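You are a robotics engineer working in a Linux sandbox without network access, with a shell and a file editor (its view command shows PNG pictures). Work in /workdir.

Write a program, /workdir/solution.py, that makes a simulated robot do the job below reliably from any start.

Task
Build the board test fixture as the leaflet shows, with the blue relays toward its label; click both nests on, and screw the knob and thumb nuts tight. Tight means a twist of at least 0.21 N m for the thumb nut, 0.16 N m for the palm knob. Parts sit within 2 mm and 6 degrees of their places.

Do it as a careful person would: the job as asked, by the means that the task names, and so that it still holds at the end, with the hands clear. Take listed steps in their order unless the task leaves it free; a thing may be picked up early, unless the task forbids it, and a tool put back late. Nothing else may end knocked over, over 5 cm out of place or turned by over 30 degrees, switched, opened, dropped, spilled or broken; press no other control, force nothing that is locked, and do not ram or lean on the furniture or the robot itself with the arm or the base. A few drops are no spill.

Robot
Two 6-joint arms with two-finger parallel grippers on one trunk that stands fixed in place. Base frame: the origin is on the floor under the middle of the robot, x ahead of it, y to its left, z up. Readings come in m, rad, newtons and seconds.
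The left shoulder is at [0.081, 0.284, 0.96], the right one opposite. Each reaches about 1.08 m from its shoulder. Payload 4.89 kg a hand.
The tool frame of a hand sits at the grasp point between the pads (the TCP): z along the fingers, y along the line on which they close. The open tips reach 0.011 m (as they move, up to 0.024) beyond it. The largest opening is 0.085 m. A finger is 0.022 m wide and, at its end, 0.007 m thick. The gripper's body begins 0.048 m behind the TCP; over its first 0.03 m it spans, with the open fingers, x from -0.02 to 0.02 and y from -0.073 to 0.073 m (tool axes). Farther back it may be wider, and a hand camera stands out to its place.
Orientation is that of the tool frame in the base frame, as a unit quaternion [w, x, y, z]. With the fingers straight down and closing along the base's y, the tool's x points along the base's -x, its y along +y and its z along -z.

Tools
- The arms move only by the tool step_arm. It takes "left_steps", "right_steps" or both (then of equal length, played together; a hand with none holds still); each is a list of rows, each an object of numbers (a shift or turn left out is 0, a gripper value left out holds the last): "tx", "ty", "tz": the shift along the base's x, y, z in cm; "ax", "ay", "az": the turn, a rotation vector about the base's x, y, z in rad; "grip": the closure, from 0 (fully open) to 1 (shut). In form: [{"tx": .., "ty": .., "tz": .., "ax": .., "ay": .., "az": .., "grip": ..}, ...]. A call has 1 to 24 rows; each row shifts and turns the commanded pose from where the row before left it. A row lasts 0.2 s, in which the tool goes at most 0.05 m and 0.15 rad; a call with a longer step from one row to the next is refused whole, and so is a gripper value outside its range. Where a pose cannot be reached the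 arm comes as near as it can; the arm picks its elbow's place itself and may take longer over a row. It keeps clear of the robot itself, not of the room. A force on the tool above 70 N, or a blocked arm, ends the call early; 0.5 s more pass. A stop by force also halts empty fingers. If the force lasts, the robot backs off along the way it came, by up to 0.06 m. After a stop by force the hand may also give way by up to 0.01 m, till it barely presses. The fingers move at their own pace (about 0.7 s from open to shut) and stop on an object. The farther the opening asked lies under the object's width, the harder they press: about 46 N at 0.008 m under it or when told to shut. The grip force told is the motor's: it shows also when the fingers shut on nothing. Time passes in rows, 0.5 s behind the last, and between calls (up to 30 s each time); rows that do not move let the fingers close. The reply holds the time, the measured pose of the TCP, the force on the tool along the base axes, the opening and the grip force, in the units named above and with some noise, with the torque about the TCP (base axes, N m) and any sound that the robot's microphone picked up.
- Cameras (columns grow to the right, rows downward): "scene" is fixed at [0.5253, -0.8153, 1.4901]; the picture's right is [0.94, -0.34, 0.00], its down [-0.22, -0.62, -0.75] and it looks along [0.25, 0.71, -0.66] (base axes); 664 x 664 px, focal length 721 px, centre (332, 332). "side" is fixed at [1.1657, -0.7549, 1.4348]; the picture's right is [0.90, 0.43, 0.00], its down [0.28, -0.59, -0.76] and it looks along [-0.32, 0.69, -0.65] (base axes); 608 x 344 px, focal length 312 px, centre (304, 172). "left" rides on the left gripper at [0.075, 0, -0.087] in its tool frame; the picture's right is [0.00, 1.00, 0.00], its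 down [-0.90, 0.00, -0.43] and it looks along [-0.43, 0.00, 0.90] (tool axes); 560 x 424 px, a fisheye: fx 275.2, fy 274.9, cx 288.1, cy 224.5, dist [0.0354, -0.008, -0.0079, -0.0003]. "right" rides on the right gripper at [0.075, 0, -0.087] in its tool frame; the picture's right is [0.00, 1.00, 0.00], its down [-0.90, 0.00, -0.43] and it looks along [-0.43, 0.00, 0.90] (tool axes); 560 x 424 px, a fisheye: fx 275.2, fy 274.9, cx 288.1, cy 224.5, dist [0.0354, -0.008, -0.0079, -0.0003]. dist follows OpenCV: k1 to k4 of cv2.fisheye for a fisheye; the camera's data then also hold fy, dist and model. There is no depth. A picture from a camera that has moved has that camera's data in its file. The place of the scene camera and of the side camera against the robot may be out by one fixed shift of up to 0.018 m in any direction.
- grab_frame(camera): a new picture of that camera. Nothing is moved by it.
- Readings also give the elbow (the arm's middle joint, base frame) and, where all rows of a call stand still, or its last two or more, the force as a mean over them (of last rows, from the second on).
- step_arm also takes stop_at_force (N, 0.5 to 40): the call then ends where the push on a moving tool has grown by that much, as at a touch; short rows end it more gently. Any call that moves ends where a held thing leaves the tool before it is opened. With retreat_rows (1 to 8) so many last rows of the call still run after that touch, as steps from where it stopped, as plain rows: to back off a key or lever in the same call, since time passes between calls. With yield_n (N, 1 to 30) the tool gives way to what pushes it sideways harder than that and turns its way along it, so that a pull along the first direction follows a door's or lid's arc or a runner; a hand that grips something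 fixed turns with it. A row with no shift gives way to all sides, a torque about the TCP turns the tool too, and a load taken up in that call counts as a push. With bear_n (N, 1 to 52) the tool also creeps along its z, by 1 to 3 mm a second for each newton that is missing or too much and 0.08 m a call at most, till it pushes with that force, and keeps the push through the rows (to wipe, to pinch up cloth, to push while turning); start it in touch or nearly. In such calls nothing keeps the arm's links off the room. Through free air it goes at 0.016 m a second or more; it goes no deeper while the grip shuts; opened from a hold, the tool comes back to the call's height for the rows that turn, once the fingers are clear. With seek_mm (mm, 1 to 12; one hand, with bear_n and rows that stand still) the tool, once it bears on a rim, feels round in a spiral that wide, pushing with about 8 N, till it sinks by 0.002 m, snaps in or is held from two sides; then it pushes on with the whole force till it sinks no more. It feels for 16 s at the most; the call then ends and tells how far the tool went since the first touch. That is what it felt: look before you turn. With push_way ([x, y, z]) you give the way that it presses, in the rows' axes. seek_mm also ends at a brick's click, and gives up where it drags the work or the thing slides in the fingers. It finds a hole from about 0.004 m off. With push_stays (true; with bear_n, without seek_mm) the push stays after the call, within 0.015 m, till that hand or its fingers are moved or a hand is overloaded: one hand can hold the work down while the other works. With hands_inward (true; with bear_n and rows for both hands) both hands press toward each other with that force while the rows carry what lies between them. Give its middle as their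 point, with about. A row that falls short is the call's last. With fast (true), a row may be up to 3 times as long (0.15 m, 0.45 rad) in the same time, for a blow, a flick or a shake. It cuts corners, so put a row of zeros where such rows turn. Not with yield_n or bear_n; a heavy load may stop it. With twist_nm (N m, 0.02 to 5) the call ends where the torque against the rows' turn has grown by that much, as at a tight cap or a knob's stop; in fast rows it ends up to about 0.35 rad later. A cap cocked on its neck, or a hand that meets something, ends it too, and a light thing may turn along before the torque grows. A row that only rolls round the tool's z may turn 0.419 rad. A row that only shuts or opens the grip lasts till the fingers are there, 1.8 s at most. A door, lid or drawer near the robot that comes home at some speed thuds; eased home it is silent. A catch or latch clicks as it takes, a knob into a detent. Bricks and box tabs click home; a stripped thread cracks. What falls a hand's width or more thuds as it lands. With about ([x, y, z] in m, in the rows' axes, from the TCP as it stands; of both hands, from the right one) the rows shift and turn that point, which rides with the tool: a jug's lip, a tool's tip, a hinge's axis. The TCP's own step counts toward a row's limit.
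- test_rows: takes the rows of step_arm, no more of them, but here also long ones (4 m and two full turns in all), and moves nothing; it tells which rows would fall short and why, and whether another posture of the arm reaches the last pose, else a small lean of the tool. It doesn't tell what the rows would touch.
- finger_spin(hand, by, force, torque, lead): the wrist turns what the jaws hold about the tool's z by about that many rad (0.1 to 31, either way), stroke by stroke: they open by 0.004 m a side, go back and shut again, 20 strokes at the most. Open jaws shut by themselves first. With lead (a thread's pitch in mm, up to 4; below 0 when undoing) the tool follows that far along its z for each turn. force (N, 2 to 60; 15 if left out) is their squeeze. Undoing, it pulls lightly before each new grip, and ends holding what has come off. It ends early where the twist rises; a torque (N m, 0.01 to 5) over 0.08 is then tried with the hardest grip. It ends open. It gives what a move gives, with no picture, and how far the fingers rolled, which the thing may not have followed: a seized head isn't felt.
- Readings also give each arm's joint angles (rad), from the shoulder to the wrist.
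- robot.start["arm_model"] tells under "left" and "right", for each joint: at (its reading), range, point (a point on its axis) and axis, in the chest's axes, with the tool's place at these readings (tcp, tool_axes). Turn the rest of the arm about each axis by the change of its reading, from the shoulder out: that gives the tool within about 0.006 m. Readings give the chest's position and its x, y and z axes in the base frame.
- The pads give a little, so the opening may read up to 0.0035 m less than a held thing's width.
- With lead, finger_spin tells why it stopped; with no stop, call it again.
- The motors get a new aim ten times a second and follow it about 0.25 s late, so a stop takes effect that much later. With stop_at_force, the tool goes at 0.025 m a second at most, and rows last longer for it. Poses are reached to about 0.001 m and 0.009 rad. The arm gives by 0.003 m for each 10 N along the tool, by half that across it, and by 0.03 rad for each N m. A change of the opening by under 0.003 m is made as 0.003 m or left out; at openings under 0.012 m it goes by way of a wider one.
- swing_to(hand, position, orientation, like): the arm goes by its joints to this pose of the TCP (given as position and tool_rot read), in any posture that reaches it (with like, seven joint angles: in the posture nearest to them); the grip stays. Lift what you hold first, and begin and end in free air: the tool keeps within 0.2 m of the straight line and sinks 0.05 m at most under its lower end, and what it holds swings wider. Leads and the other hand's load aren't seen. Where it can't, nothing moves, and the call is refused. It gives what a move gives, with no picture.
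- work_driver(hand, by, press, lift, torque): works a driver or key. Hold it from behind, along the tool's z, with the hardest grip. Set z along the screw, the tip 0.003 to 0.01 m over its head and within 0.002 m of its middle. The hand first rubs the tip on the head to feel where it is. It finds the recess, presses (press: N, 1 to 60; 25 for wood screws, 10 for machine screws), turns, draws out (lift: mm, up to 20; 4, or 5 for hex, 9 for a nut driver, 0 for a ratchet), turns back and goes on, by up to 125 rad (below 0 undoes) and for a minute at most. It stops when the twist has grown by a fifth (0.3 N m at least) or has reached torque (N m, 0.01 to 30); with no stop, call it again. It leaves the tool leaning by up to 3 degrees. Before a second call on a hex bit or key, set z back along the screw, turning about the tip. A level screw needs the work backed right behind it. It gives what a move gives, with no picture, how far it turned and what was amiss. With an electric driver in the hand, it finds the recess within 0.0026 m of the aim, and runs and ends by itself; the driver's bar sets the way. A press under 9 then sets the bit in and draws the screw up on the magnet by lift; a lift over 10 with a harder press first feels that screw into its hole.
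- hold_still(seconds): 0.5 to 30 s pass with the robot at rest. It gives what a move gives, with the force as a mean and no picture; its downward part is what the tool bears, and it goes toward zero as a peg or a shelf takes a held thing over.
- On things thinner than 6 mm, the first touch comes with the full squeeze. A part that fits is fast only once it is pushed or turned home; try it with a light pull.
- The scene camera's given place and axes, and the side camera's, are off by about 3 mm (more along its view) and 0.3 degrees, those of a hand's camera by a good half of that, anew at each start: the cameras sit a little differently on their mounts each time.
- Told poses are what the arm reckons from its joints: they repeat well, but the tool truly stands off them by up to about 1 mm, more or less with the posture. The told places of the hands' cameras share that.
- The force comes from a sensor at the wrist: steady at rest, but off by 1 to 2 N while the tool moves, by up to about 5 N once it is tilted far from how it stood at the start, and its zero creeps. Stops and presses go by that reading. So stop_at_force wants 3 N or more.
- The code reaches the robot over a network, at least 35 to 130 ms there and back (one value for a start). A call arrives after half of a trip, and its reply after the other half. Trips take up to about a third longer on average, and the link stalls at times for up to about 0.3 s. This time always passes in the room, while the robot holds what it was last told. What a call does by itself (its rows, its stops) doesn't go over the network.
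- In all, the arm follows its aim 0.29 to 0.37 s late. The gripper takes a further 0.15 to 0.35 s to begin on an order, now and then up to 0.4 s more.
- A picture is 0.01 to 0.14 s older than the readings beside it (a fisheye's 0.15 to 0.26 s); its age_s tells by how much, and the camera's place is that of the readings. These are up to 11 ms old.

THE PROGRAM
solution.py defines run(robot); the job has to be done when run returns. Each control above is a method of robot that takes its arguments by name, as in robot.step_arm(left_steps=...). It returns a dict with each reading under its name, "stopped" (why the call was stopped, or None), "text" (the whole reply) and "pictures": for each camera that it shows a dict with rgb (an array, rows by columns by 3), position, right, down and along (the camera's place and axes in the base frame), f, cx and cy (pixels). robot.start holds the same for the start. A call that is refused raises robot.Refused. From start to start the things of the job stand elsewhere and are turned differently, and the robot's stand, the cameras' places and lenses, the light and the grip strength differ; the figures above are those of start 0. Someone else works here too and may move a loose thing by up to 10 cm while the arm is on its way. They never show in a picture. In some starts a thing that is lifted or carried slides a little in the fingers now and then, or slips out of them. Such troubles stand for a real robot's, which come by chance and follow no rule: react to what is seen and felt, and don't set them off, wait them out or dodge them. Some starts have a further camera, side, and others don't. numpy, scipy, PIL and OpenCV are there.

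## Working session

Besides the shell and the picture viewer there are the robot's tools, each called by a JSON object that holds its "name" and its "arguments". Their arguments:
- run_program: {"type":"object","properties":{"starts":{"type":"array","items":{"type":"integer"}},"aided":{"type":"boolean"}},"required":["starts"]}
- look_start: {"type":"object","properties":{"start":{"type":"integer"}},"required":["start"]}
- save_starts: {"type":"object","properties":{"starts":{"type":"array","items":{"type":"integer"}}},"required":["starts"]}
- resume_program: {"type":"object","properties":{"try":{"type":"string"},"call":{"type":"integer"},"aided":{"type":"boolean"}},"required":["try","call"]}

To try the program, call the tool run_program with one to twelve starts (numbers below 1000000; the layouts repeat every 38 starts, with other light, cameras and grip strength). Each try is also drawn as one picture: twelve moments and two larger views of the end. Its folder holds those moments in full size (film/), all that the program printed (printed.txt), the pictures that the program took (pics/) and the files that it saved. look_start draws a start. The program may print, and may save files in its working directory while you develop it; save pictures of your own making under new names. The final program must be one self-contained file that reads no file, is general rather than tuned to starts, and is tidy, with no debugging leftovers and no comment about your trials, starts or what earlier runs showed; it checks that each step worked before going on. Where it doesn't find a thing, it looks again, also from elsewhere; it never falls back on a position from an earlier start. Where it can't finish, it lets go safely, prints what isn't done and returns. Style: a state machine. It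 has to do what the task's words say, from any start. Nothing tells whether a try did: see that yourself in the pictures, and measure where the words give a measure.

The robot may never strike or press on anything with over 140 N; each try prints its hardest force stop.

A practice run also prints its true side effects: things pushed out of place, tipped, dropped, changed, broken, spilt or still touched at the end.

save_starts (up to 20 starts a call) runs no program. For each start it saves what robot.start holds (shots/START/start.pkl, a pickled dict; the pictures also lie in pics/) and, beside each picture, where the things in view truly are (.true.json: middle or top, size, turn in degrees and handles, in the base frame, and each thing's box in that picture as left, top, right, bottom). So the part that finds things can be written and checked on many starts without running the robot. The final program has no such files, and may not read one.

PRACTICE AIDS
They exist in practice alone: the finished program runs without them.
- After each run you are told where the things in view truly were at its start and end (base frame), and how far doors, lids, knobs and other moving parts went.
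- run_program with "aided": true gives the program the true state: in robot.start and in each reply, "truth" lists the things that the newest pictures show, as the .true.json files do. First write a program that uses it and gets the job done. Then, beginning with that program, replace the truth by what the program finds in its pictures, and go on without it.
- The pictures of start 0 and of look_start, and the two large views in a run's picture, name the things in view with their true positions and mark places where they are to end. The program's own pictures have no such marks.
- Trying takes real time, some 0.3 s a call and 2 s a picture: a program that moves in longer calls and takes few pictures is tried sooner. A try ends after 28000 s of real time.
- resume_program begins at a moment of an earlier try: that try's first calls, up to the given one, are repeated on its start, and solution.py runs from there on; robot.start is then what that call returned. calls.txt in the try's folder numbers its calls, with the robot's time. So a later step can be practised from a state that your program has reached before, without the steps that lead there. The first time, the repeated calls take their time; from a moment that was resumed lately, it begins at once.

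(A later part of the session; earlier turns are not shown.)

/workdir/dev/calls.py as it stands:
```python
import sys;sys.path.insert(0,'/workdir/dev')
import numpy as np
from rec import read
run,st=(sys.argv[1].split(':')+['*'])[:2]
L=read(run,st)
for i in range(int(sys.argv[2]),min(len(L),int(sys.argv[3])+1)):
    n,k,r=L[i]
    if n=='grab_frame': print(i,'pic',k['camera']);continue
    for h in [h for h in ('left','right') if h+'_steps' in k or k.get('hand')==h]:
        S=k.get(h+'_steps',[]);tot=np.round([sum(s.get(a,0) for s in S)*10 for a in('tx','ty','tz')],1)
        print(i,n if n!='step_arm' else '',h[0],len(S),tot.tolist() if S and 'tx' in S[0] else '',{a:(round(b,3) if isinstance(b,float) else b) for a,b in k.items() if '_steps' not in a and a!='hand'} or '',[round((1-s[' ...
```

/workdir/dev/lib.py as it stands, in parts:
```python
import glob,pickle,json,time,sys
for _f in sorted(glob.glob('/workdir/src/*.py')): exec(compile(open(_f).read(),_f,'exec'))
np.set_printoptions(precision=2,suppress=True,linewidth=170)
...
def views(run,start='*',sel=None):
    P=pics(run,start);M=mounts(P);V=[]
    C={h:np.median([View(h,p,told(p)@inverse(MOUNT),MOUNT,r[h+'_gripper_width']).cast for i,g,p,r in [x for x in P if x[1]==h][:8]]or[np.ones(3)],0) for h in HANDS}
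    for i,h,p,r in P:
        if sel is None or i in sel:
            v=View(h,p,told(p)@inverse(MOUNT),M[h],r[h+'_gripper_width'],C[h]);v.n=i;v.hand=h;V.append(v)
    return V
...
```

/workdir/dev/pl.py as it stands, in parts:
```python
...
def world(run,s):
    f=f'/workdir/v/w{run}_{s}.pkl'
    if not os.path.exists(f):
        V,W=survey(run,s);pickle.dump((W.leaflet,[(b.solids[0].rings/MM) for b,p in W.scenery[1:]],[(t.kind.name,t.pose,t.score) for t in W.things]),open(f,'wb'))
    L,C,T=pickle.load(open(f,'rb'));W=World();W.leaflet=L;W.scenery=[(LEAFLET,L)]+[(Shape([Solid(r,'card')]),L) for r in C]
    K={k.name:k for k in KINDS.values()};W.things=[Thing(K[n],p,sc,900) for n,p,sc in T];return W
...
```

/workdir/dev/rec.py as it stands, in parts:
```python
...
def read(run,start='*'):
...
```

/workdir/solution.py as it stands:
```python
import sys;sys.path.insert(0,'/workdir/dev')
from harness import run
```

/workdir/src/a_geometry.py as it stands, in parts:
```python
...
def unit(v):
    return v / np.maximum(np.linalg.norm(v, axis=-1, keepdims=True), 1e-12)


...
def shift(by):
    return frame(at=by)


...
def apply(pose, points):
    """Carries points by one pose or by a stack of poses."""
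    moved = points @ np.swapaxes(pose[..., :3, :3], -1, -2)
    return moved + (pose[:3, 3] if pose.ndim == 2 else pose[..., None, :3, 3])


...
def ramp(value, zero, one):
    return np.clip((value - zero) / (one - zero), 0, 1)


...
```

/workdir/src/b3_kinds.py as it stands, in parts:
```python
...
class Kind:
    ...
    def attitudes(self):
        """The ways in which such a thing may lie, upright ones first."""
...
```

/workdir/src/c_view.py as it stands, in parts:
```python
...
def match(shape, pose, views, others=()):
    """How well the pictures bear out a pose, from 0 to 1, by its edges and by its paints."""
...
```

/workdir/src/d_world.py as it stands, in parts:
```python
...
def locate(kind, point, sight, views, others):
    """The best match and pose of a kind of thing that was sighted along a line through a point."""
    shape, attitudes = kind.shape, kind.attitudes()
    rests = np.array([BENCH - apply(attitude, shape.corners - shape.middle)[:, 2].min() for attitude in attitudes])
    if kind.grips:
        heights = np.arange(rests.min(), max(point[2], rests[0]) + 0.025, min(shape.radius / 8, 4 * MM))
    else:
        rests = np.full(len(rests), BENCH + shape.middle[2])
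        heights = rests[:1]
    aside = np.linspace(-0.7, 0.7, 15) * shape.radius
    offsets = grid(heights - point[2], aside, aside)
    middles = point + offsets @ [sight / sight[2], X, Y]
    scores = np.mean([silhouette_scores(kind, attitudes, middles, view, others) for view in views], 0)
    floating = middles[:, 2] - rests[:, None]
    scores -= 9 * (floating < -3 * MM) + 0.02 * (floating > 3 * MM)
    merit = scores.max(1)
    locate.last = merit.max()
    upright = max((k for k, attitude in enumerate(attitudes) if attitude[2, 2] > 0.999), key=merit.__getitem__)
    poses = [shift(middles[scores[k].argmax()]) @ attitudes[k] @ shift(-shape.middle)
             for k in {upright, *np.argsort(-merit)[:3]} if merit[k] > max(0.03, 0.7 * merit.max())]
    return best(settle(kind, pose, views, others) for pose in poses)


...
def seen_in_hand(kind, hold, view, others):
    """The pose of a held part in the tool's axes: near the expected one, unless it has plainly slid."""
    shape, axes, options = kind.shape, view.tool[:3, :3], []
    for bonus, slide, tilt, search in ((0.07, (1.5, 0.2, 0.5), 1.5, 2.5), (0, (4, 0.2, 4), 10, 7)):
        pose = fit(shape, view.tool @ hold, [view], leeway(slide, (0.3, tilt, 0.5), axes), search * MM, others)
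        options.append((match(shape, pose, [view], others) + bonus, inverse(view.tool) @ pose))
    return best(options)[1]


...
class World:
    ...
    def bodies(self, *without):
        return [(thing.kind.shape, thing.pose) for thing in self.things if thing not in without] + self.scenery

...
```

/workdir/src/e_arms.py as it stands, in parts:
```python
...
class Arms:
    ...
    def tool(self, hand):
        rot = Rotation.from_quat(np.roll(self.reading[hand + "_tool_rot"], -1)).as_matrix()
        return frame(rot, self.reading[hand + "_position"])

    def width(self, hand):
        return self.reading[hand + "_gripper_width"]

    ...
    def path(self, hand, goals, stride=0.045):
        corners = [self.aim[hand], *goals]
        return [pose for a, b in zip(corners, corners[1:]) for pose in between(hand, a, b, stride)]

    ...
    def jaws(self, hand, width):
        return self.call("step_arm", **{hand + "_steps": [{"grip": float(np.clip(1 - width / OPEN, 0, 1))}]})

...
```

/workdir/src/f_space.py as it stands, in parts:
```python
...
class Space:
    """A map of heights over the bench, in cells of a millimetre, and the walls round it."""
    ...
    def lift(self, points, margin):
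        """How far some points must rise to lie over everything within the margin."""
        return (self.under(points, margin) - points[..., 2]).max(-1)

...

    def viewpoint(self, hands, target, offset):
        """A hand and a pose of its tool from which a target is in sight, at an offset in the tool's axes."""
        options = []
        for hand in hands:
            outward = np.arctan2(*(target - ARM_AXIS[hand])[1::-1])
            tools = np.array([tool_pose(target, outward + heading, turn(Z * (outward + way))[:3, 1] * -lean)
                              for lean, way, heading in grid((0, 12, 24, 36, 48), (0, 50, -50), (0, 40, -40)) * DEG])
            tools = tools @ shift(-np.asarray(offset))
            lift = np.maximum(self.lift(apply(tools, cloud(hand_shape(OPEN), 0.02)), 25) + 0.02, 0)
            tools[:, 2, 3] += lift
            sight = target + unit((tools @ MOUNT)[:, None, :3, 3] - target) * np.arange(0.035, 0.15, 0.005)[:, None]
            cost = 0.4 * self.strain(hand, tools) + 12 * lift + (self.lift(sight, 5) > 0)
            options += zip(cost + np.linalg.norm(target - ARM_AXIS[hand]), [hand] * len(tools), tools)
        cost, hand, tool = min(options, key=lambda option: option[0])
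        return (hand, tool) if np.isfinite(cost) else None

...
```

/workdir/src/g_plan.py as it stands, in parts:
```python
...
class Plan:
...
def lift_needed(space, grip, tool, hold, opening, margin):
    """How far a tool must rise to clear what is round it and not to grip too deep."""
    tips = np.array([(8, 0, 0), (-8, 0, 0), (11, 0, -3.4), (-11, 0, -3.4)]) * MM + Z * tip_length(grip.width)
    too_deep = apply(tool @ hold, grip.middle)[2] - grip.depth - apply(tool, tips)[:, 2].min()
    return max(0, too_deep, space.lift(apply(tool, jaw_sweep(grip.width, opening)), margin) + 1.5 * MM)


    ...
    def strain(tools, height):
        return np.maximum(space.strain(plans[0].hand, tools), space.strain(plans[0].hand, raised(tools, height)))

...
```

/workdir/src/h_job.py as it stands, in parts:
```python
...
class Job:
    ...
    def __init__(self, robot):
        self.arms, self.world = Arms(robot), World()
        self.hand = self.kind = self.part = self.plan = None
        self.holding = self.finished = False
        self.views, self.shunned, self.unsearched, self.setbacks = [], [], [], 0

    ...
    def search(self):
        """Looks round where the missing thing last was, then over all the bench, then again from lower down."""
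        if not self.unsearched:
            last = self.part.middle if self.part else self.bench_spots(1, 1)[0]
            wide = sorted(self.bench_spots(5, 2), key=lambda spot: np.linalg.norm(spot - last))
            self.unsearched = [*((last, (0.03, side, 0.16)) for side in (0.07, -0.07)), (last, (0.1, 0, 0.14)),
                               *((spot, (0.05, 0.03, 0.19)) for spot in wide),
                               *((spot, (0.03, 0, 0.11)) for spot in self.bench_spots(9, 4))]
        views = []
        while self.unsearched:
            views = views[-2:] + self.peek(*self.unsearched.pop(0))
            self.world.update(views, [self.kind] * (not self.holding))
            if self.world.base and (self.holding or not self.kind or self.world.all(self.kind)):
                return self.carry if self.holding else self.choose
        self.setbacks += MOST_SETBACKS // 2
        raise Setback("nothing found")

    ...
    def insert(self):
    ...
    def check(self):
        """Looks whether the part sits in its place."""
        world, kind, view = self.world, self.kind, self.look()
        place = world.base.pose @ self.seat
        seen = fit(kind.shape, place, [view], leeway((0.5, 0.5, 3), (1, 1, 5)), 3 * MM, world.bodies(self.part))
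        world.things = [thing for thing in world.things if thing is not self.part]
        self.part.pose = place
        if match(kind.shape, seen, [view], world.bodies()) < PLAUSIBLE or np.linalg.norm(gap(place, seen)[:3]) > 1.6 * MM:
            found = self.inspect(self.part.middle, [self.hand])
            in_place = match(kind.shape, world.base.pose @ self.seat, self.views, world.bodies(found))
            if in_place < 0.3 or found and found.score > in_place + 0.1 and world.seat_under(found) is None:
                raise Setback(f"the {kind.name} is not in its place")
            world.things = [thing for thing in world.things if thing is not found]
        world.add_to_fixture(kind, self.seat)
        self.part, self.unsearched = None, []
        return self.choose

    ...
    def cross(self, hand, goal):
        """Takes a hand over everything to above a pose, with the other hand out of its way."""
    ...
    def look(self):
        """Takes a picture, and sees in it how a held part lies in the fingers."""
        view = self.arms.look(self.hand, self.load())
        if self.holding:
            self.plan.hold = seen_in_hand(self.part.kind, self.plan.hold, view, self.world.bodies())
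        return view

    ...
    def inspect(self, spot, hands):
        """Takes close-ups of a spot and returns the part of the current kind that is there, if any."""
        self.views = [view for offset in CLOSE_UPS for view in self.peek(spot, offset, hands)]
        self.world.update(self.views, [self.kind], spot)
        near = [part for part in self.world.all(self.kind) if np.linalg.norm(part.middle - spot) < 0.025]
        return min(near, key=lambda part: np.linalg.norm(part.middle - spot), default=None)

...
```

View /workdir/v/a.png

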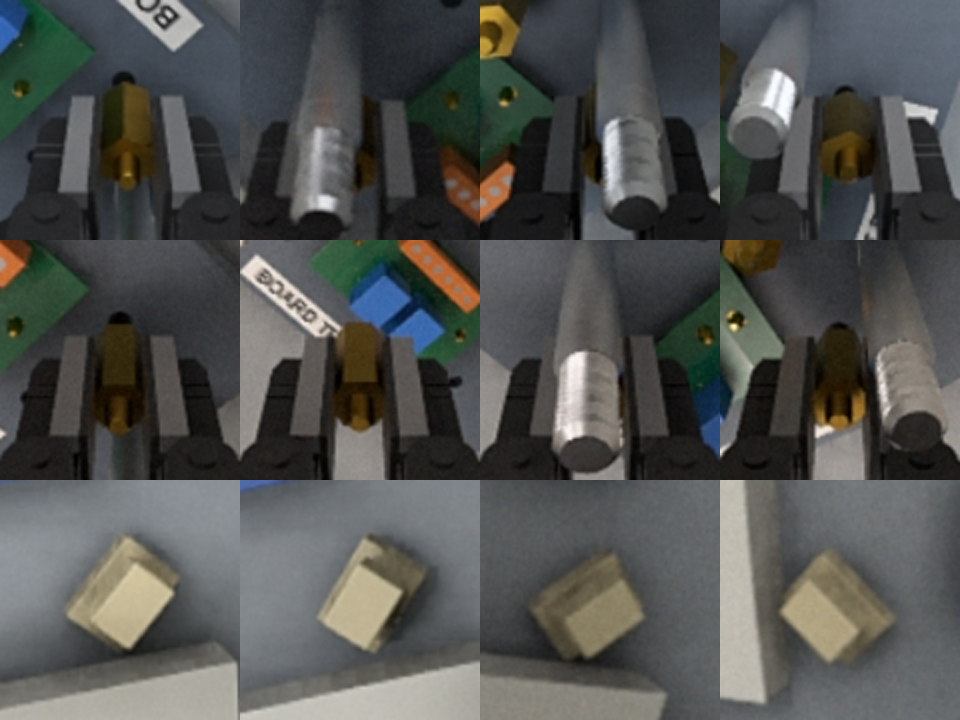

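```bash
cd /workdir; cat > dev/ed.py <<'E'
import glob
def sub(a,b,n=1):
    fs=[f for f in sorted(glob.glob('/workdir/src/*.py')) if a in open(f).read()]
    c=sum(open(f).read().count(a) for f in fs)
    if c!=n: print('!!! COUNT',c,repr(a[:70]));return
    for f in fs: s=open(f).read();open(f,'w').write(s.replace(a,b))
def fn(name,new):
    """Replaces a function or method by name."""
    import ast
    hits=[]
    for f in sorted(glob.glob('/workdir/src/*.py')):
        s=open(f).read();T=ast.parse(s)
        for top in T.body:
            for n in [top]+(top.body if isinstance(top,ast.ClassDef) else []):
                if isinstance(n,(ast.FunctionDef,ast.ClassDef)) and name in(n.name,f'{top.name}.{n.name}'): hits.append((f,s,n))
    if len(hits)!=1: print('!!! HITS',len(hits),name);return
    f,s,n=hits[0];L=s.split('\n');a=min([n.lineno]+[d.lineno for d in n.decorator_list])-1
    L[a:n.end_lineno+(0 if new else 1 if n.col_offset else 2)]=new.strip('\n').split('\n') if new else []
    open(f,'w').write('\n'.join(L))
E
cat > /tmp/e.py <<'E'
import sys;sys.path.insert(0,'dev')
from ed import *
sub('''def viewpoint(self, hands, target, offset):
        """A hand and a pose of its tool from which a target is in sight, at an offset in the tool's axes."""''','''def viewpoint(self, hands, target, offset, earlier):
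        """A hand and a tool pose that see a target at an offset in the tool's axes, and unlike earlier views."""''')
sub('''            sight = target + unit((tools @ MOUNT)[:, None, :3, 3] - target) * np.arange(0.035, 0.15, 0.005)[:, None]
            cost = 0.4 * self.strain(hand, tools) + 12 * lift + (self.lift(sight, 5) > 0)
''','''            to_eye = unit((tools @ MOUNT)[:, :3, 3] - target)
            sight = target + to_eye[:, None] * np.arange(0.035, 0.15, 0.005)[:, None]
            cost = 0.4 * self.strain(hand, tools) + 12 * lift + (self.lift(sight, 5) > 0)
            cost += sum(3 * ramp(np.linalg.norm(to_eye - unit(view.eye - target), axis=1), 0.3, 0.1) for view in earlier)
''')
fn('peek','''
    def peek(self, target, offset, hands=HANDS, earlier=()):
        """A list with the view of a target, or an empty one if no hand gets a view of it."""
        found = Space(self.world).viewpoint([self.hand] if self.holding else hands, target, offset, earlier)
        if not found:
            return []
        if not self.holding and self.arms.width(found[0]) < OPEN - MM:
            self.cross(found[0], self.arms.aim[found[0]])
            self.arms.jaws(found[0], OPEN)
        self.cross(*found)
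        return [self.look()]
''')
sub('''        self.views = [view for offset in CLOSE_UPS for view in self.peek(spot, offset, hands)]
''','''        self.views = []
        for offset in CLOSE_UPS:
            self.views += self.peek(spot, offset, hands, self.views)
''')
sub("self.peek(*self.unsearched.pop(0))","self.peek(*self.unsearched.pop(0), earlier=views[-2:])")
sub("shape, axes, options = kind.shape, view.tool[:3, :3], []","shape, axes, options = kind.shape, view.tool[:3, :3], [(PLAUSIBLE, hold)]")
sub('''    too_deep = apply(tool @ hold, grip.middle)[2] - grip.depth - apply(tool, tips)[:, 2].min()
''','''    pose = tool @ hold
    too_deep = (apply(pose, grip.middle)[2] - grip.depth - apply(tool, tips)[:, 2].min()) * (pose[2, 2] > 0.7)
''')
sub('''    upright = max((k for k, attitude in enumerate(attitudes) if attitude[2, 2] > 0.999), key=merit.__getitem__)
    poses = [shift(middles[scores[k].argmax()]) @ attitudes[k] @ shift(-shape.middle)
             for k in {upright, *np.argsort(-merit)[:3]} if merit[k] > max(0.03, 0.7 * merit.max())]
''','''    best_by_tip = {tuple(attitudes[k][2].round(2)): k for k in np.argsort(merit)}
    poses = [shift(middles[scores[k].argmax()]) @ attitudes[k] @ shift(-shape.middle)
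             for k in {*best_by_tip.values(), *np.argsort(-merit)[:3]} if merit[k] > max(0.03, 0.75 * merit.max())]
''')
sub("self.hand = self.kind = self.part = self.plan = None","self.hand = self.kind = self.part = self.plan = self.seat = None")
sub("if match(kind.shape, seen, [view], world.bodies()) < PLAUSIBLE or","if match(kind.shape, seen, [view], world.bodies()) < 0.42 or")
E
python3 /tmp/e.py
```

```text
(no output)
```

{"name": "run_program", "arguments": {"starts": [46,41]}}

```text
start 46: the program ran to its end; ended at 1756 s after 869 calls; force stops 0; side effects: none; picture: runs/018_start46/film.png
truly, at the start (base frame, m): fixture base middle [0.643, 0.039, 0.791], turned 33.0 degrees; relay board middle [0.581, -0.11, 0.748], turned 172.0 degrees; brass pillar middle [0.874, 0.086, 0.76], turned 120.0 degrees; brass pillar middle [0.864, 0.304, 0.76], turned -59.0 degrees; brass pillar middle [0.845, 0.08, 0.76], turned -9.0 degrees; brass pillar middle [0.767, 0.455, 0.76], turned 55.0 degrees; probe plate middle [0.841, -0.237, 0.764], turned -62.0 degrees; press plate middle [0.762, -0.279, 0.769], turned -62.0 degrees; probe block middle [0.549, 0.329, 0.749], turned 75.0 degrees; spring sleeve middle [0.631, 0.247, 0.755], turned 135.0 degrees; presser pin middle [0.845, 0.022, 0.756], turned 20.0 degrees; probe block middle [0.792, -0.043, 0.749], turned -15.0 degrees; spring sleeve middle [0.623, 0.396, 0.755], turned -29.0 degrees; presser pin middle [0.888, 0.423, 0.756], turned 94.0 degrees; board nest middle [0.681, 0.495, 0.745], turned 84.0 degrees; thumb nut middle [0.549, -0.238, 0.747], turned 13.0 degrees
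truly, at the end (base frame, m): fixture base middle [0.644, 0.04, 0.791], turned 32.0 degrees; relay board middle [0.644, 0.04, 0.768], turned 32.0 degrees; brass pillar middle [0.698, 0.051, 0.77], turned 18.0 degrees; brass pillar middle [0.59, 0.029, 0.77], turned -103.0 degrees; brass pillar middle [0.61, -0.004, 0.77], turned 90.0 degrees; probe plate middle [0.644, 0.04, 0.787], turned 32.0 degrees; press plate middle [0.643, 0.04, 0.83], turned 32.0 degrees; probe block middle [0.666, 0.054, 0.79], turned 32.0 degrees; spring sleeve middle [0.581, 0.001, 0.806], turned 115.0 degrees; presser pin middle [0.622, 0.027, 0.823], turned 17.0 degrees; probe block middle [0.622, 0.026, 0.79], turned 32.0 degrees; spring sleeve middle [0.706, 0.079, 0.806], turned -51.0 degrees; presser pin middle [0.666, 0.054, 0.823], turned 33.0 degrees; board nest middle [0.622, 0.026, 0.796], turned -148.0 degrees; thumb nut middle [0.581, 0.001, 0.836], turned 34.0 degrees; board nest middle [0.666, 0.053, 0.796], turned 31.0 degrees
The fixture is built.

start 41: the program ran to its end; ended at 401 s after 204 calls; force stops 0; side effects: none; picture: runs/018_start41/film.png
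truly, at the start (base frame, m): fixture base middle [0.564, -0.071, 0.791], turned -55.0 degrees; relay board middle [0.55, -0.53, 0.748], turned -58.0 degrees; brass pillar middle [0.765, 0.041, 0.76], turned 167.0 degrees; brass pillar middle [0.532, 0.256, 0.768], turned -25.0 degrees; brass pillar middle [0.816, -0.007, 0.76], turned -165.0 degrees; brass pillar middle [0.602, 0.294, 0.746], turned -87.0 degrees; probe plate middle [0.749, -0.297, 0.764], turned -88.0 degrees; press plate middle [0.659, -0.3, 0.769], turned -88.0 degrees; probe block middle [0.638, 0.458, 0.749], turned 88.0 degrees; spring sleeve middle [0.584, 0.105, 0.755], turned -54.0 degrees; presser pin middle [0.518, 0.156, 0.756], turned 123.0 degrees; probe block middle [0.694, -0.071, 0.749], turned -21.0 degrees; spring sleeve middle [0.563, 0.149, 0.755], turned 56.0 degrees; presser pin middle [0.771, -0.008, 0.756], turned -60.0 degrees; board nest middle [0.514, 0.257, 0.745], turned -60.0 degrees; thumb nut middle [0.646, -0.483, 0.747], turned 8.0 degrees
truly, at the end (base frame, m): fixture base middle [0.564, -0.071, 0.791], turned -55.0 degrees; relay board middle [0.564, -0.071, 0.768], turned -55.0 degrees; brass pillar middle [0.549, -0.018, 0.77], turned 155.0 degrees; brass pillar middle [0.532, 0.256, 0.768], turned -25.0 degrees; brass pillar middle [0.579, -0.124, 0.77], turned -165.0 degrees; brass pillar middle [0.602, 0.294, 0.746], turned -87.0 degrees; probe plate middle [0.749, -0.297, 0.764], turned -88.0 degrees; press plate middle [0.659, -0.3, 0.769], turned -88.0 degrees; probe block middle [0.638, 0.458, 0.749], turned 88.0 degrees; spring sleeve middle [0.584, 0.105, 0.755], turned -54.0 degrees; presser pin middle [0.518, 0.156, 0.756], turned 123.0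 degrees; probe block middle [0.694, -0.071, 0.749], turned -21.0 degrees; spring sleeve middle [0.563, 0.149, 0.755], turned 56.0 degrees; presser pin middle [0.771, -0.008, 0.756], turned -60.0 degrees; board nest middle [0.514, 0.257, 0.745], turned -60.0 degrees; thumb nut middle [0.646, -0.483, 0.747], turned 8.0 degrees
grasp: the fingers missed the pillar
grasp: the fingers missed the pillar
grasp: the fingers missed the pillar
grasp: the fingers missed the pillar
grasp: the fingers missed the pillar
grasp: the fingers missed the pillar
study: the right hand was held up
recover: the right hand was held up
recover: the right hand was held up
recover: the right hand was held up
recover: the right hand was held up
recover: the right hand was held up
recover: the right hand was held up
recover: the right hand was held up
recover: the right hand was held up
recover: the right hand was held up
recover: the right hand was held up
Not done: pillar, pillar, probe plate, probe block, probe block, nest, nest, sleeve, sleeve, press plate, presser pin, presser pin, palm knob, thumb nut, thumb nut, tightening the nuts
```

```bash
cd /workdir; for s in 46 41; do echo == $s; grep -v '  hold\|  base' runs/018_start$s/log.txt | cut -c1-150 | head -90; done
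```

```text
== 46
[28] survey > choose ([], 21, array([ 0.93, -0.02]))
[32] study > grasp relay board [580.7, -110.6, 748.2] up1.00 s0.93 r c0.5 lean0/0 g6/6 cpu27 t71
[47]   lower True [0.2, -0.0, -0.4, 0.3, -0.1, 0.0]
[47] insert > release h-0.4 clicks0
[56] study > grasp pillar [768.1, 454.7, 761.2] up1.00 s0.87 l c1.2 lean5/5 g6/6 cpu30 t119
[72]   lower True [0.4, 0.1, 0.4, -0.1, 0.2, 0.1]
[72] insert > release h0.4 clicks0
[81] study > grasp pillar [865.2, 303.3, 760.4] up1.00 s0.86 l c0.0 lean1/0 g6/6 cpu34 t163
[97]   lower True [-0.3, 0.2, -0.3, -0.1, -0.1, -0.1]
[97] insert > release h-0.3 clicks0
[107] study > grasp pillar [845.8, 79.2, 761.3] up1.00 s0.83 l c0.1 lean0/0 g6/6 cpu39 t205
[123]   lower True [-0.4, -0.3, 0.2, 0.1, 0.1, -0.1]
[123] insert > release h0.2 clicks0
[133] study > grasp pillar [874.9, 85.2, 760.5] up1.00 s0.90 l c0.1 lean0/0 g6/6 cpu43 t250
[148]   lower True [0.0, -0.4, 0.0, -0.1, 0.1, 0.2]
[148] insert > release h0.0 clicks0
[157]   RECHECK (np.float64(0.8), [-0.2, 0.6, 1.7, -0.1, 0.1, 88.1])
[164] study > grasp probe plate [841.2, -236.9, 763.8] up1.00 s0.75 r c0.1 lean0/0 g6/6 cpu50 t307
[180]   lower True [-0.3, 0.4, -0.4, -0.0, 0.2, -0.1]
[180] insert > release h-0.4 clicks0
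[189] study > grasp probe block [550.0, 328.7, 748.7] up1.00 s0.91 l c0.6 lean0/0 g6/6 cpu53 t354
[204]   lower True [0.1, 0.5, -0.6, -0.0, -0.2, 0.1]
[204] insert > release h-0.6 clicks0
[213] study > grasp probe block [792.2, -43.1, 748.5] up1.00 s0.93 r c0.5 lean0/0 g6/6 cpu57 t396
[228]   lower True [0.4, 0.0, -0.2, 0.1, 0.1, 0.1]
[228] insert > release h-0.2 clicks0
[238] study > grasp nest [624.4, 322.4, 746.2] up1.00 s0.93 l c0.1 lean0/0 g6/6 cpu61 t438
[254]   lower True [0.6, 0.1, 0.8, -0.0, -0.6, -0.3]
[254] insert > push_home h0.8 clicks0
[255]   bear 18 [0.8, -0.0, 0.5, 0.0, -0.7, -0.3] None
[256]   bear 28 [0.4, -0.2, -0.2, 0.3, -0.5, -0.2] snap
[256] push_home > release h-0.2 clicks1
[266] study > grasp nest [682.7, 494.8, 746.3] up1.00 s0.96 l c1.9 lean10/9 g6/6 cpu66 t486
[281]   lower True [0.5, 0.2, 0.7, -0.2, 0.2, 0.1]
[281] insert > push_home h0.7 clicks1
[282]   bear 18 [0.3, 0.4, -1.0, -0.3, -0.1, -0.0] snap
[282] push_home > release h-1.0 clicks2
[290] study > grasp sleeve [631.5, 246.7, 755.9] up1.00 s1.00 l c0.0 lean0/0 g6/6 cpu70 t531
[305]   lower True [0.0, -0.1, -0.5, 0.0, -0.1, 0.0]
[305] insert > release h-0.5 clicks2
[314] study > grasp sleeve [677.9, 396.8, 755.7] up1.00 s0.99 l c0.1 lean0/0 g6/6 cpu74 t571
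[329]   lower True [0.4, 0.4, -0.1, -0.1, -0.1, 0.2]
[329] insert > release h-0.1 clicks2
[339] study > grasp press plate [761.7, -279.6, 769.7] up1.00 s0.97 r c0.1 lean0/0 g6/6 cpu79 t617
[354]   lower True [0.4, 0.5, 0.2, -0.2, -0.1, -0.0]
[354] insert > release h0.2 clicks2
[364] study > grasp presser pin [888.0, 422.4, 757.4] up1.00 s0.95 l c0.5 lean0/0 g6/6 cpu83 t665
[380]   lower True [0.2, 0.2, 0.4, -0.0, 0.0, 0.3]
[380] insert > release h0.4 clicks2
[388]   RECHECK None
[392] study > grasp presser pin [845.4, 21.6, 756.7] up1.00 s0.74 l c0.0 lean0/0 g6/6 cpu89 t711
[407]   lower True [0.2, -0.2, 0.3, 0.1, 0.1, 0.3]
[407] insert > release h0.3 clicks2
[415]   RECHECK None
[421] study > grasp palm knob [596.5, -479.5, 756.9] up1.00 s0.94 r c0.0 lean0/0 g6/6 cpu94 t758
[436]   lower True [-0.1, 0.2, 6.9, -0.1, 0.1, -0.3]
[436] insert > release h6.9 clicks2
[502]   turned palm knob 37.84 0.31
[508]   RECHECK None
[512] study > grasp thumb nut [847.8, -447.3, 747.6] up1.00 s0.97 r c0.0 lean0/0 g6/6 cpu102 t986
[527]   lower True [0.3, 0.6, 6.5, -0.0, -0.2, -0.0]
[527] insert > release h6.5 clicks2
[626]   turned thumb nut 43.68 0.12
[632] study > grasp thumb nut [548.8, -238.0, 748.0] up1.00 s0.98 r c0.0 lean0/0 g6/6 cpu107 t1274
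[647]   lower True [-0.3, -0.3, 11.1, -0.1, 0.1, -0.1]
[648]   SEEK 14 [-0.4, -0.5, 5.3, -0.1, 0.2, -0.3] None
[649]   lower True [-0.4, -0.5, 5.3, -0.0, 0.2, -0.3]
[649] insert > release h5.3 clicks2
[736]   turned thumb nut 37.7 0.12
[742]   RECHECK None
[752]   turned palm knob 0.04 0.31
[772]   turned thumb nut 3.5 0.36
[826]   turned thumb nut 1.61 0.36
[837]   turned palm knob 0.04 0.31
[857]   turned thumb nut 0.32 0.36
[867]   turned thumb nut 0.04 0.36
[869] withdraw > None 
== 41
[28] survey > choose ([], 21, array([ 0.87, -0.08]))
[32] study > grasp relay board [549.2, -529.6, 748.6] up1.00 s0.86 r c0.4 lean0/0 g6/6 cpu26 t70
[47]   lower True [-0.2, -0.2, 0.2, 0.2, -0.1, -0.1]
[47] insert > release h0.2 clicks0
[56] study > grasp pillar [765.1, 40.6, 761.0] up1.00 s0.83 l c0.0 lean0/0 g6/6 cpu30 t117
[72]   lower True [-0.3, -0.0, 0.4, 0.3, -0.2, 0.2]
[72] insert > release h0.4 clicks0
[82] study > grasp pillar [815.7, -6.7, 762.1] up1.00 s0.84 l c0.0 lean0/0 g6/6 cpu34 t159
[97]   lower True [0.1, 0.2, 0.3, 0.0, 0.0, 0.2]
[97] insert > release h0.3 clicks0
[106] study > grasp pillar [602.0, 293.7, 747.6] up-0.02 s0.82 l c11.4 lean40/51 g3/6 cpu38 t201
[112] grasp SETBACK the fingers missed the pillar 
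[113] recover > choose 
[121] study > grasp pillar [601.0, 293.6, 747.9] up-0.07 s0.83 r c10.8 lean47/41 g3/6 cpu42 t233
[128] grasp SETBACK the fingers missed the pillar 
[129] recover > choose 
[137] study > grasp pillar [601.9, 293.7, 747.5] up-0.02 s0.83 l c13.0 lean47/44 g3/6 cpu47 t270
[143] grasp SETBACK the fingers missed the pillar 
[144] recover > choose 
[152] study > grasp pillar [601.3, 293.7, 746.6] up-0.01 s0.84 r c15.3 lean47/44 g1/6 cpu50 t301
[159] grasp SETBACK the fingers missed the pillar 
[160] recover > choose 
[168] study > grasp pillar [601.8, 293.8, 748.1] up-0.01 s0.81 l c15.2 lean47/45 g3/6 cpu54 t337
[174] grasp SETBACK the fingers missed the pillar 
[175] recover > choose 
[183] study > grasp pillar [601.5, 293.6, 747.0] up-0.06 s0.84 r c15.6 lean40/48 g3/6 cpu58 t368
[190] grasp SETBACK the fingers missed the pillar 
[191] recover > choose 
[194] study SETBACK the right hand was held up 
[195] recover SETBACK the right hand was held up 
[196] recover SETBACK the right hand was held up 
[197] recover SETBACK the right hand was held up 
[198] recover SETBACK the right hand was held up 
[199] recover SETBACK the right hand was held up 
[200] recover SETBACK the right hand was held up 
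[201] recover SETBACK the right hand was held up 
[202] recover SETBACK the right hand was held up 
[203] recover SETBACK the right hand was held up 
[204] recover SETBACK the right hand was held up 
```

```bash
cd /workdir; ls -la --time-style=full-iso runs/018_start46 runs/018_start41 runs/017_start44 runs/017_start46| cut -c24-120; ls -l --time-style=full-iso runs/018_start46/pics | grep png | awk 'NR%15==0{print $7,$9}'; head -5 runs/018_start46/calls.txt | cut -c1-200; sed -n '440,446p' runs/018_start46/calls.txt | cut -c1-200; nproc; uptime
```

```text
nt    4096 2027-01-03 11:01:53.587143912 +0000 .
nt    4096 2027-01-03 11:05:32.987153166 +0000 ..
nt    6738 1970-01-01 00:00:00.000000000 +0000 calls.txt
nt    4096 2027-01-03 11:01:53.423143905 +0000 film
nt 1004035 1970-01-01 00:00:00.000000000 +0000 film.png
nt    5370 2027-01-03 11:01:29.911142914 +0000 log.txt
nt   12288 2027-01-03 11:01:19.878022571 +0000 pics
nt     724 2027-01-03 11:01:29.911142914 +0000 printed.txt
nt  657229 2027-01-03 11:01:29.911142914 +0000 rec.pkl
nt      69 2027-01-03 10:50:11.207700761 +0000 solution.py



nt    4096 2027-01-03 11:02:23.035145154 +0000 .
nt    4096 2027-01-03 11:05:32.987153166 +0000 ..
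nt    6715 1970-01-01 00:00:00.000000000 +0000 calls.txt
nt    4096 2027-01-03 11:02:22.115145115 +0000 film
nt 1113052 1970-01-01 00:00:00.000000000 +0000 film.png
nt    3125 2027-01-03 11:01:57.899144094 +0000 log.txt
nt   12288 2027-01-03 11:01:54.068640936 +0000 pics
nt     199 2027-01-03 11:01:57.899144094 +0000 printed.txt
nt  627419 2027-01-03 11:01:57.899144094 +0000 rec.pkl
nt      69 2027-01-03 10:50:11.267186373 +0000 solution.py



nt    4096 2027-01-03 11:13:02.063172107 +0000 .
nt    4096 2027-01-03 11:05:32.987153166 +0000 ..
nt    4224 1970-01-01 00:00:00.000000000 +0000 calls.txt
nt    4096 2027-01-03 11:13:01.915172101 +0000 film
nt 1110400 1970-01-01 00:00:00.000000000 +0000 film.png
nt    2823 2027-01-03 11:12:40.040326710 +0000 log.txt
nt    4096 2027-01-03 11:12:20.017154799 +0000 pics
nt     801 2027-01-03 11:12:40.043171179 +0000 printed.txt
nt  433880 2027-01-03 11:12:40.040326710 +0000 rec.pkl
nt      69 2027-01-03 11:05:32.073946445 +0000 solution.py



nt    4096 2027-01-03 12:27:21.047360180 +0000 .
nt    4096 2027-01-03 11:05:32.987153166 +0000 ..
nt   18722 1970-01-01 00:00:00.000000000 +0000 calls.txt
nt    4096 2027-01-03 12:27:20.347360150 +0000 film
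nt 1092366 1970-01-01 00:00:00.000000000 +0000 film.png
nt    8734 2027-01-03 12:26:34.455358215 +0000 log.txt
nt   12288 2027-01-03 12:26:04.718363519 +0000 pics
nt      22 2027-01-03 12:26:34.455358215 +0000 printed.txt
nt 1985411 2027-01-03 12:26:34.452227787 +0000 rec.pkl
nt      69 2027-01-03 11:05:32.998067386 +0000 solution.py
00:00:00.000000000 028_right.png
00:00:00.000000000 094_left.png
00:00:00.000000000 165_left.png
00:00:00.000000000 234_left.png
00:00:00.000000000 304_left.png
00:00:00.000000000 367_left.png
00:00:00.000000000 432_left.png
00:00:00.000000000 490_right.png
00:00:00.000000000 703_right.png
1 3.4 s step_arm
2 3.4 s grab_frame
3 3.7 s grab_frame
4 6.6 s step_arm
5 6.6 s grab_frame
440 792.8 s step_arm
441 793.0 s grab_frame
442 795.5 s step_arm
443 796.8 s step_arm
444 798.2 s step_arm
445 799.5 s step_arm
446 800.9 s step_arm
2
 12:29:23 up  4:22,  0 users,  load average: 0.09, 0.09, 0.03
```

View /workdir/runs/018_start46/film.png

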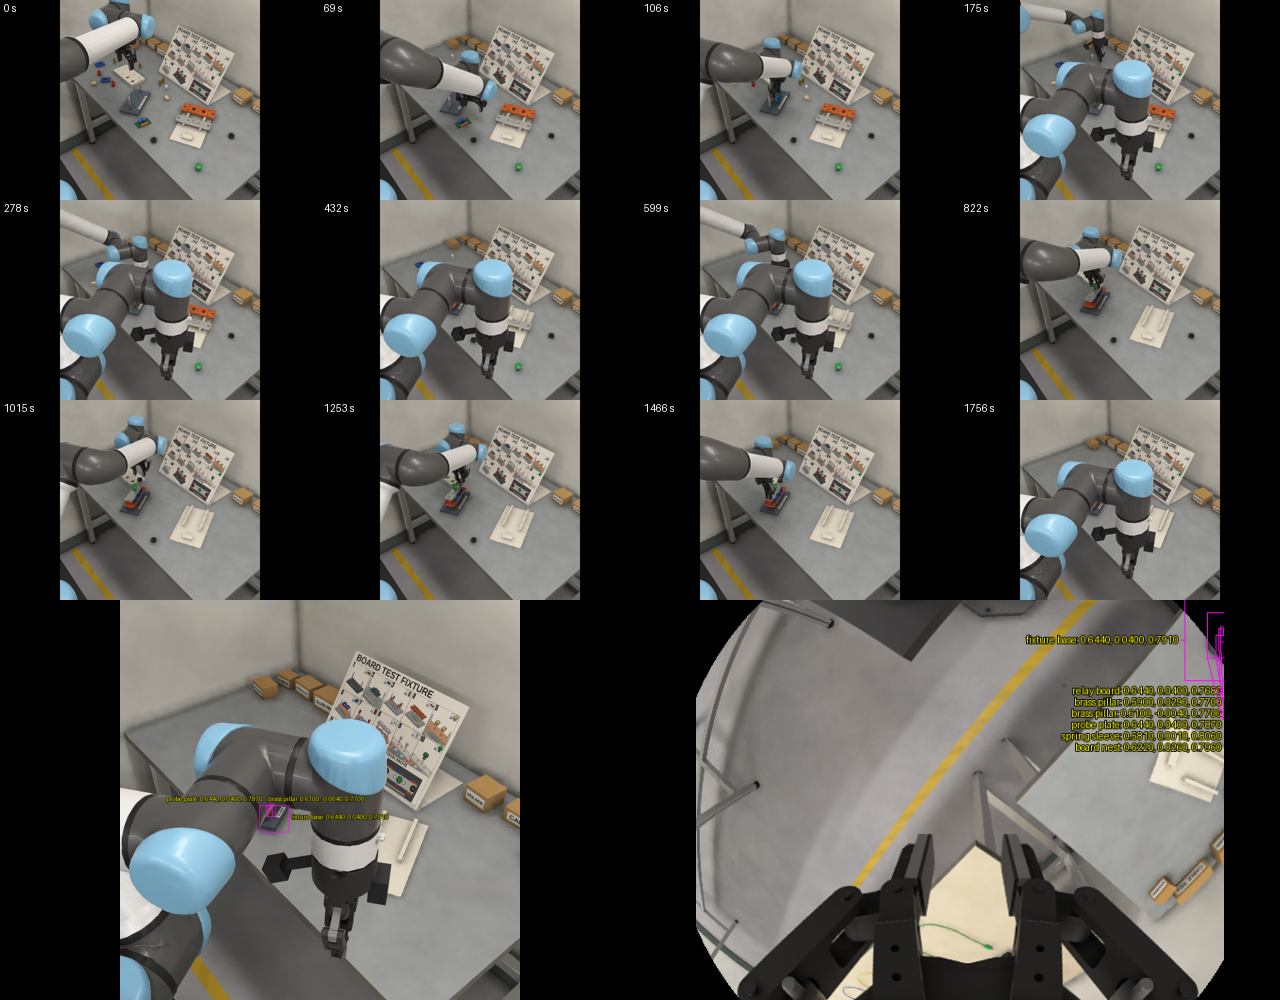

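```bash
cd /workdir; cat > dev/tq.py <<'E'
import sys;sys.path.insert(0,'/workdir/dev')
from rec import read
run,st=sys.argv[1].split(':');L=read(run,st)
for i in range(int(sys.argv[2]),min(len(L),int(sys.argv[3])+1)):
    n,k,r=L[i]
    if n=='grab_frame': print(f'\n[{i}]pic',end=' ');continue
    h=k.get('hand') or ('left' if 'left_steps' in k else 'right');S=k.get(h+'_steps',[{}])
    a=-sum(s.get('az',0) for s in S);t=r[h+'_wrist_torque'][2]
    if 'grip' in S[0] and len(S)==1: print(f"g{r[h+'_gripper_width']*1e3:.0f}({t:.2f},z{r[h+'_wrist_force'][2]:.0f})",end=' ')
    else: print(f"{a:.2f}{'!' if r['stopped'] else ''}:{t:.2f}".replace('0.03:',':').replace('0.04:',':').replace('0.','.')+(f"z{r[h+'_wrist_force'][2]:.0f}" if a>1 else ''),end=' ')
E
python3 dev/tq.py 18:46 441 868; echo; python3 dev/calls.py 18:41 109 113;python3 dev/calls.py 18:41 127 128; python3 dev/calls.py 18:41 192 195
```

```text
[441]pic -.00:.03 g30(0.02,z0) :.03 :.06 :.06 3.22:.04z3 2.41:.05z0 g38(0.02,z-0) -3.22:.03 -2.52:.02 g30(0.04,z-0) 3.22:.05z-0 2.52:.05z-0 g38(0.02,z-0) -3.22:.01 -2.52:.01 g30(0.01,z-0) 3.22:.03z-0 2.52:.03z-0 g39(0.00,z-0) -3.22:.01 -2.52:.01 g30(0.01,z0) 3.22:.05z0 2.52:.05z-0 g39(0.01,z-0) -3.22:.01 -2.52:.01 g30(0.01,z-0) 3.22:.04z-0 2.52:.02z-0 g39(0.01,z-0) -3.22:.00 -2.52:.00 g29(0.02,z-0) 3.22:.05z0 2.52:.03z-1 g39(0.01,z-0) -3.22:.00 -2.52:.01 g29(0.02,z0) 3.22!:-.01z0 :.04 :.04 :.04 :.04 :.04 3.22!:-.15z0 :.18 :.22 :.24 :.24 :.28 :.31 :.31 :.31 :.29 :.28 :.65 g39(0.00,z-1) .00:.00 
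[503]pic g85(-0.01,z-1) -.72:.00 
[506]pic -.00:.01 
[508]pic .70:.01 
[510]pic .00:.01 
[512]pic g39(0.02,z0) .14:.01 .00:.02 
[516]pic .00:.04 g28(0.01,z-0) .00:.01 -.00:-.01 -.74:.02 
[522]pic .00:.01 -.00:.03 
[525]pic -.00:.03 -.00!:.02 g40(0.03,z0) -.00:-.01 g37(0.01,z-0) -2.78:.02 
[532]pic .00:.04 g26(0.02,z0) :.01 :.06 :.02 3.22:.05z0 2.41:.05z-0 g37(0.01,z-0) -3.22:.01 -2.52:.03 g28(0.01,z0) 3.22:.05z-0 2.52:.03z-0 g36(0.03,z-0) -3.22:.02 -2.52:.01 g28(0.02,z0) 3.22:.05z-0 2.52:.02z-2 g36(0.02,z-0) -3.22:.02 -2.52:.02 g26(0.04,z0) 3.22:.05z-0 2.52:.05z-2 g37(0.01,z0) -3.22:.02 -2.52:.03 g27(0.02,z0) 3.22:.06z0 2.52:.06z-0 g36(0.02,z-0) -3.22:.03 -2.52:.02 g28(0.02,z-0) 3.22:.04z0 2.52:.05z0 g36(0.02,z0) -3.22:.02 -2.52:.02 g27(0.03,z0) 3.22!:.00z-0 :.03 :.04 :.05 :.02 :.04 3.22!:.00z-0 :.05 :.03 :.05 :.05 :.02 3.22!:-.01z0 :.05 :.05 :.05 :.05 :.04 3.22:.16z0 1.23!:-.07z-0 :.10 :.12 :.11 :.10 :.09 :.11 :.10 :.08 :.10 :.07 :.09 :.10 :.10 :.10 :.09 :.09 :.09 :.10 :.09 :.10 :.09 :.09 :.10 :.11 g36(0.01,z0) -3.22:.01 -2.52:.01 g28(0.01,z1) 3.22:.25z1 2.52!:.02z0 .02:.14 g36(0.02,z0) .00:-.01 
[627]pic g85(-0.03,z-0) -.50:.01 
[630]pic -.00:.01 
[632]pic g40(0.01,z-0) .18:.00 .00:.01 
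[636]pic .00:.02 g28(0.02,z1) -.00:.00 -.00:.00 -.39:-.01 
[642]pic .01:.00 .00:.02 
[645]pic -.00:.03 -.00!:.03 .00!:.00 -.00!:-.01 g40(0.02,z0) -.00:-.01 g37(-0.01,z-1) -2.79:.00 .00:.01 
[655]pic .00:.01 g26(0.01,z3) :.04 :.04 :.05 3.22:.05z6 2.42:.07z3 g37(0.00,z1) -3.22:.00 -2.52:.00 g27(0.01,z1) 3.22!:-.04z0 :.02 :.03 :.03 :.03 :.03 3.22:.08z2 2.31:.05z2 g37(0.02,z0) -3.22:.00 -2.53:-.01 g26(0.00,z0) 3.22:.05z2 2.52:.07z0 g37(0.00,z0) -3.22:-.01 -2.52:-.01 g28(-0.01,z0) 3.22!:-.05z-0 :.02 .05:.04 :.05 :.04 :.03 3.22:.08z-1 .35!:-.06 .02:.04 :.04 :.00 :.05 :.03 .07:.04 g37(-0.01,z0) -3.22:.00 -2.52:-.01 g27(-0.02,z0) 3.22:.07z0 2.52:.05z0 g37(0.00,z0) -3.22:-.01 -2.52:-.02 g28(-0.01,z0) 3.22!:-.07z0 .02:.00 :.04 :.04 :.04 :.02 3.22!:-.06z0 :.03 :.03 :.04 :.04 :.04 3.22:.15z1 1.72:.09z1 g36(0.01,z0) -3.22:-.01 -2.53:.01 g27(-0.04,z0) 3.22!:-.15z0 .05:.09 :.11 :.11 :.10 :.12 :.12 :.13 g36(0.00,z0) -.00:-.02 
[737]pic g85(-0.02,z-0) -.60:-.01 
[740]pic .00:.00 
[742]pic g39(-0.03,z1) 1.58:.00z0 -2.50:-.02 .00:-.02 
[747]pic -.00:-.03 g30(-0.02,z2) :.56 g38(-0.03,z1) .00:-.04 g36(-0.01,z0) -.00:-.04 2.47:-.04z0 -3.51:-.01 -.73:.00 -.00:.00 
[759]pic -.00:.00 g28(-0.01,z1) :.13 :.08 :.03 :.03 :-.09 :-.11 3.22:.39z0 2.32!:-.36z0 .05:.51 g37(0.00,z-0) .00:-.03 g37(-0.03,z-0) -3.48:.00 .00:.01 
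[776]pic .00:.02 g27(0.00,z1) :-.03 :.09 :.11 :.11 :.11 :.08 :.10 :.11 :.12 :.08 :.11 :.12 :.11 :.15 :.12 :.10 :.11 :.12 :.12 :.11 :.12 :.15 :.14 :.14 :.16 :.16 :.13 :.14 :.15 :.13 :.14 :.16 :.15 :.17 :.11 :.15 :.14 :.15 :.16 :.14 :.16 :.18 :.19 :.18 :.30 :.59 g36(0.00,z1) -.00:-.03 g38(-0.05,z1) -.00:-.02 2.62:-.02z0 -2.50:-.04 -.00:-.05 
[832]pic -.00:-.05 g30(-0.04,z2) :.61 g39(-0.03,z2) -.00:-.05 g36(-0.02,z1) .00:-.05 2.47:-.05z0 -3.51:-.02 -.73:-.02 -.00:.01 
[844]pic -.00:.00 g28(0.03,z0) :.25 :.22 :.15 :.11 :.06 :-.05 :.02 :.26 :.41 g36(-0.02,z0) -.00:-.01 g36(-0.02,z-0) .00:-.04 -.31:-.02 -.00:.01 
[862]pic -.00:.01 g26(0.03,z0) :.64 g36(-0.01,z-0) .00:-.03 3.48:-.01z-0 
109  l 4 [0.2, 0.1, -23.6] {'stop_at_force': 8}  209.7 [0.5412, 0.2955, 0.8038] w 0.0185 0.1 [1.3, -1.9, 1.8] [0.28, 0.3, 0.07]  
110 pic left
111  l 7 [0.1, -0.0, -36.1] {'stop_at_force': 6}  212.4 [0.5413, 0.2962, 0.7691] w 0.0185 0.1 [2.1, -2.0, 1.8] [0.27, 0.31, 0.1] stopped in row 7 (left hand): the force on the tool changed by as much as w 
112  l 1   [3.0] 213.7 [0.5413, 0.2962, 0.7691] w 0.0029 0.0 [1.8, -2.2, 1.3] [0.28, 0.33, 0.14]  
113  l 4 [0.0, 0.0, 55.5]   215.4 [0.5412, 0.2962, 0.8246] w 0.0029 0.1 [1.8, -1.8, 1.2] [0.24, 0.31, 0.03]  
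127  r 7 [-0.1, 0.5, -35.7] {'stop_at_force': 6}  248.2 [0.5406, 0.2951, 0.7706] w 0.0179 0.0 [2.8, -1.3, -1.8] [0.1, 0.04, 0.12]  
128  r 1   [3.0] 249.4 [0.5406, 0.2951, 0.7706] w 0.0021 0.0 [2.7, -1.5, -1.9] [0.12, 0.03, 0.14]  
192  r 3 [0.0, 0.0, 6.8]   387.9 [0.5423, 0.2962, 0.8312] w 0.0031 0.2 [1.3, -1.3, -1.8] [0.12, -0.05, 0.12]  
193  r 24 [-164.3, -693.8, 221.9]   389.1 [0.5311, 0.2491, 0.8402] w 0.0031 0.1 [1.4, -0.7, -1.7] [0.07, -0.01, 0.03]  {'right hand out of reach, approached as far as the ': 'row 2 (row 2: the arm would meet the other arm; short by 0.012 m and 0.052 rad)'}
194  r 9 [-90.4, -381.6, 125.7]   390.1 [0.5311, 0.2495, 0.8402] w 0.0031 0.1 [1.4, -0.6, -1.7] [0.05, -0.03, 0.02]  {'right hand out of reach, approached as far as the ': 'row 1 (row 1: the arm would meet the other arm; short by 0.035 m and 0.157 rad)'}
195  r 3 [0.0, 0.0, 20.0]   391.2 [0.5311, 0.2495, 0.8403] w 0.0031 0.0 [1.5, -0.5, -1.7] [0.05, 0.0, 0.01]  {'right hand out of reach, approached as far as the ': 'row 1 (row 1: the arm would meet the other arm; short by 0.02 m and 0.0 rad)'}
```

```bash
cd /workdir; for d in runs/016_* runs/005_*; do echo $d $(stat -c %y $d/solution.py | cut -c12-19) $(stat -c %y $d/printed.txt | cut -c12-19); done; free -m; cat /sys/fs/cgroup/memory.max; python3 - <<'E'
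import sys;sys.path.insert(0,'dev')
from rec import read
L=read(18,46)
print([(i,r['heard']) for i,(n,k,r) in enumerate(L) if r.get('heard')])
print(L[484][2]['text'][:900])
import pprint
print({k:[j['range'] for j in v['joints']] if 'joints' in v else v for k,v in L[0][2]['arm_model'].items() if k=='left'})
E
```

```text
runs/016_start45 10:26:54 10:27:05
runs/016_start58 10:27:02 10:27:11
runs/016_start59 10:26:54 10:27:04
runs/016_start61 10:27:04 10:27:14
runs/016_start63 10:26:54 10:27:06
runs/016_start73 10:26:54 10:27:06
runs/005_start1 08:22:19 08:22:19
runs/005_start10 08:22:19 08:22:19
runs/005_start14 08:22:05 08:22:44
runs/005_start15 08:22:29 08:22:29
runs/005_start17 08:22:06 08:22:06
runs/005_start2 08:22:06 08:22:06
runs/005_start23 08:22:05 08:22:06
runs/005_start35 08:22:18 08:22:18
runs/005_start7 08:22:18 08:22:18
               total        used        free      shared  buff/cache   available
Mem:            3984         294        3743          13         141        3690
Swap:              0           0           0
[(256, 'snap'), (282, 'snap')]
time: 941.0
left_position: [0.3593, 0.2889, 1.1192]
left_tool_rot: [-0.002, 0.0, 1.0, 0.003]
left_wrist_force: [-0.3, 0.1, -0.1]
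left_mean force: [-0.27, 0.11, 0.09]
left_wrist_torque: [0.0, -0.05, -0.01]
left_gripper_width: 0.0851
left_grasp_force: 0.0
left_joint angles: [-0.005, -0.469, 0.0, 1.983, 1.511, 1.576, -0.005]
left_elbow: [-0.1321, 0.4119, 1.339]
right_position: [0.6433, 0.0383, 0.8697]
right_tool_rot: [0.0, 0.998, 0.061, 0.0]
right_wrist_force: [0.7, 0.0, -0.6]
right_mean force: [0.7, -0.16, -0.68]
right_wrist_torque: [0.05, 0.09, 0.04]
right_gripper_width: 0.0293
right_grasp_force: 31.1
right_joint angles: [0.485, 0.709, 0.0, 1.312, 2.021, 1.571, -2.779]
right_elbow: [0.3019, -0.2849, 1.283]
right joints allow a turn about the tool's z of: [5.76, -0.175]
chest position: [-0.0001, 0.0001, 0.9597]
chest axes: [[1.0, 0.0, 0.0], [0.0, 1.0, 0.0], [0.0, 0.0, 1.0]]
{'left': {'at': [-0.32917, -0.43284, 0.0, 2.11045, 1.68215, 1.57289, -0.33039], 'range': [[-2.96706, 2.96706], [-1.65806, 1.95477], [0.0, 0.0], [0.03491, 2.86234], [-1.15192, 4.76475], [-2.96706, 2.96706], [-3.05433, 3.05433]], 'point': [[0.06, 0.42, 0.0], [0.1046, 0.2894, 0.0], [0.1046, 0.2894, 0.0], [-0.1064, 0.3557, 0.3858], [0.2624, 0.4818, 0.344], [0.3035, 0.3616, 0.344], [0.3985, 0.3943, 0.2444]], 'axis': [[0.0, 0.0, -1.0], [-0.3233, 0.9463, 0.0], [0.0, 0.0, 0.0], [-0.3233, 0.9463, 0.0], [0.3233, -0.9463, 0.0], [0.9463, 0.3233, 0.0044], [-0.0035, -0.0034, 1.0]], 'slides': [False, False, False, False, False, False, False], 'tcp': [0.399, 0.3947, 0.1024], 'tool_axes': [[-1.0, 0.0011, -0.0035], [0.0011, 1.0, 0.0034], [0.0035, 0.0034, -1.0]]}}cat: /sys/fs/cgroup/memory.max: No such file or directory
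```

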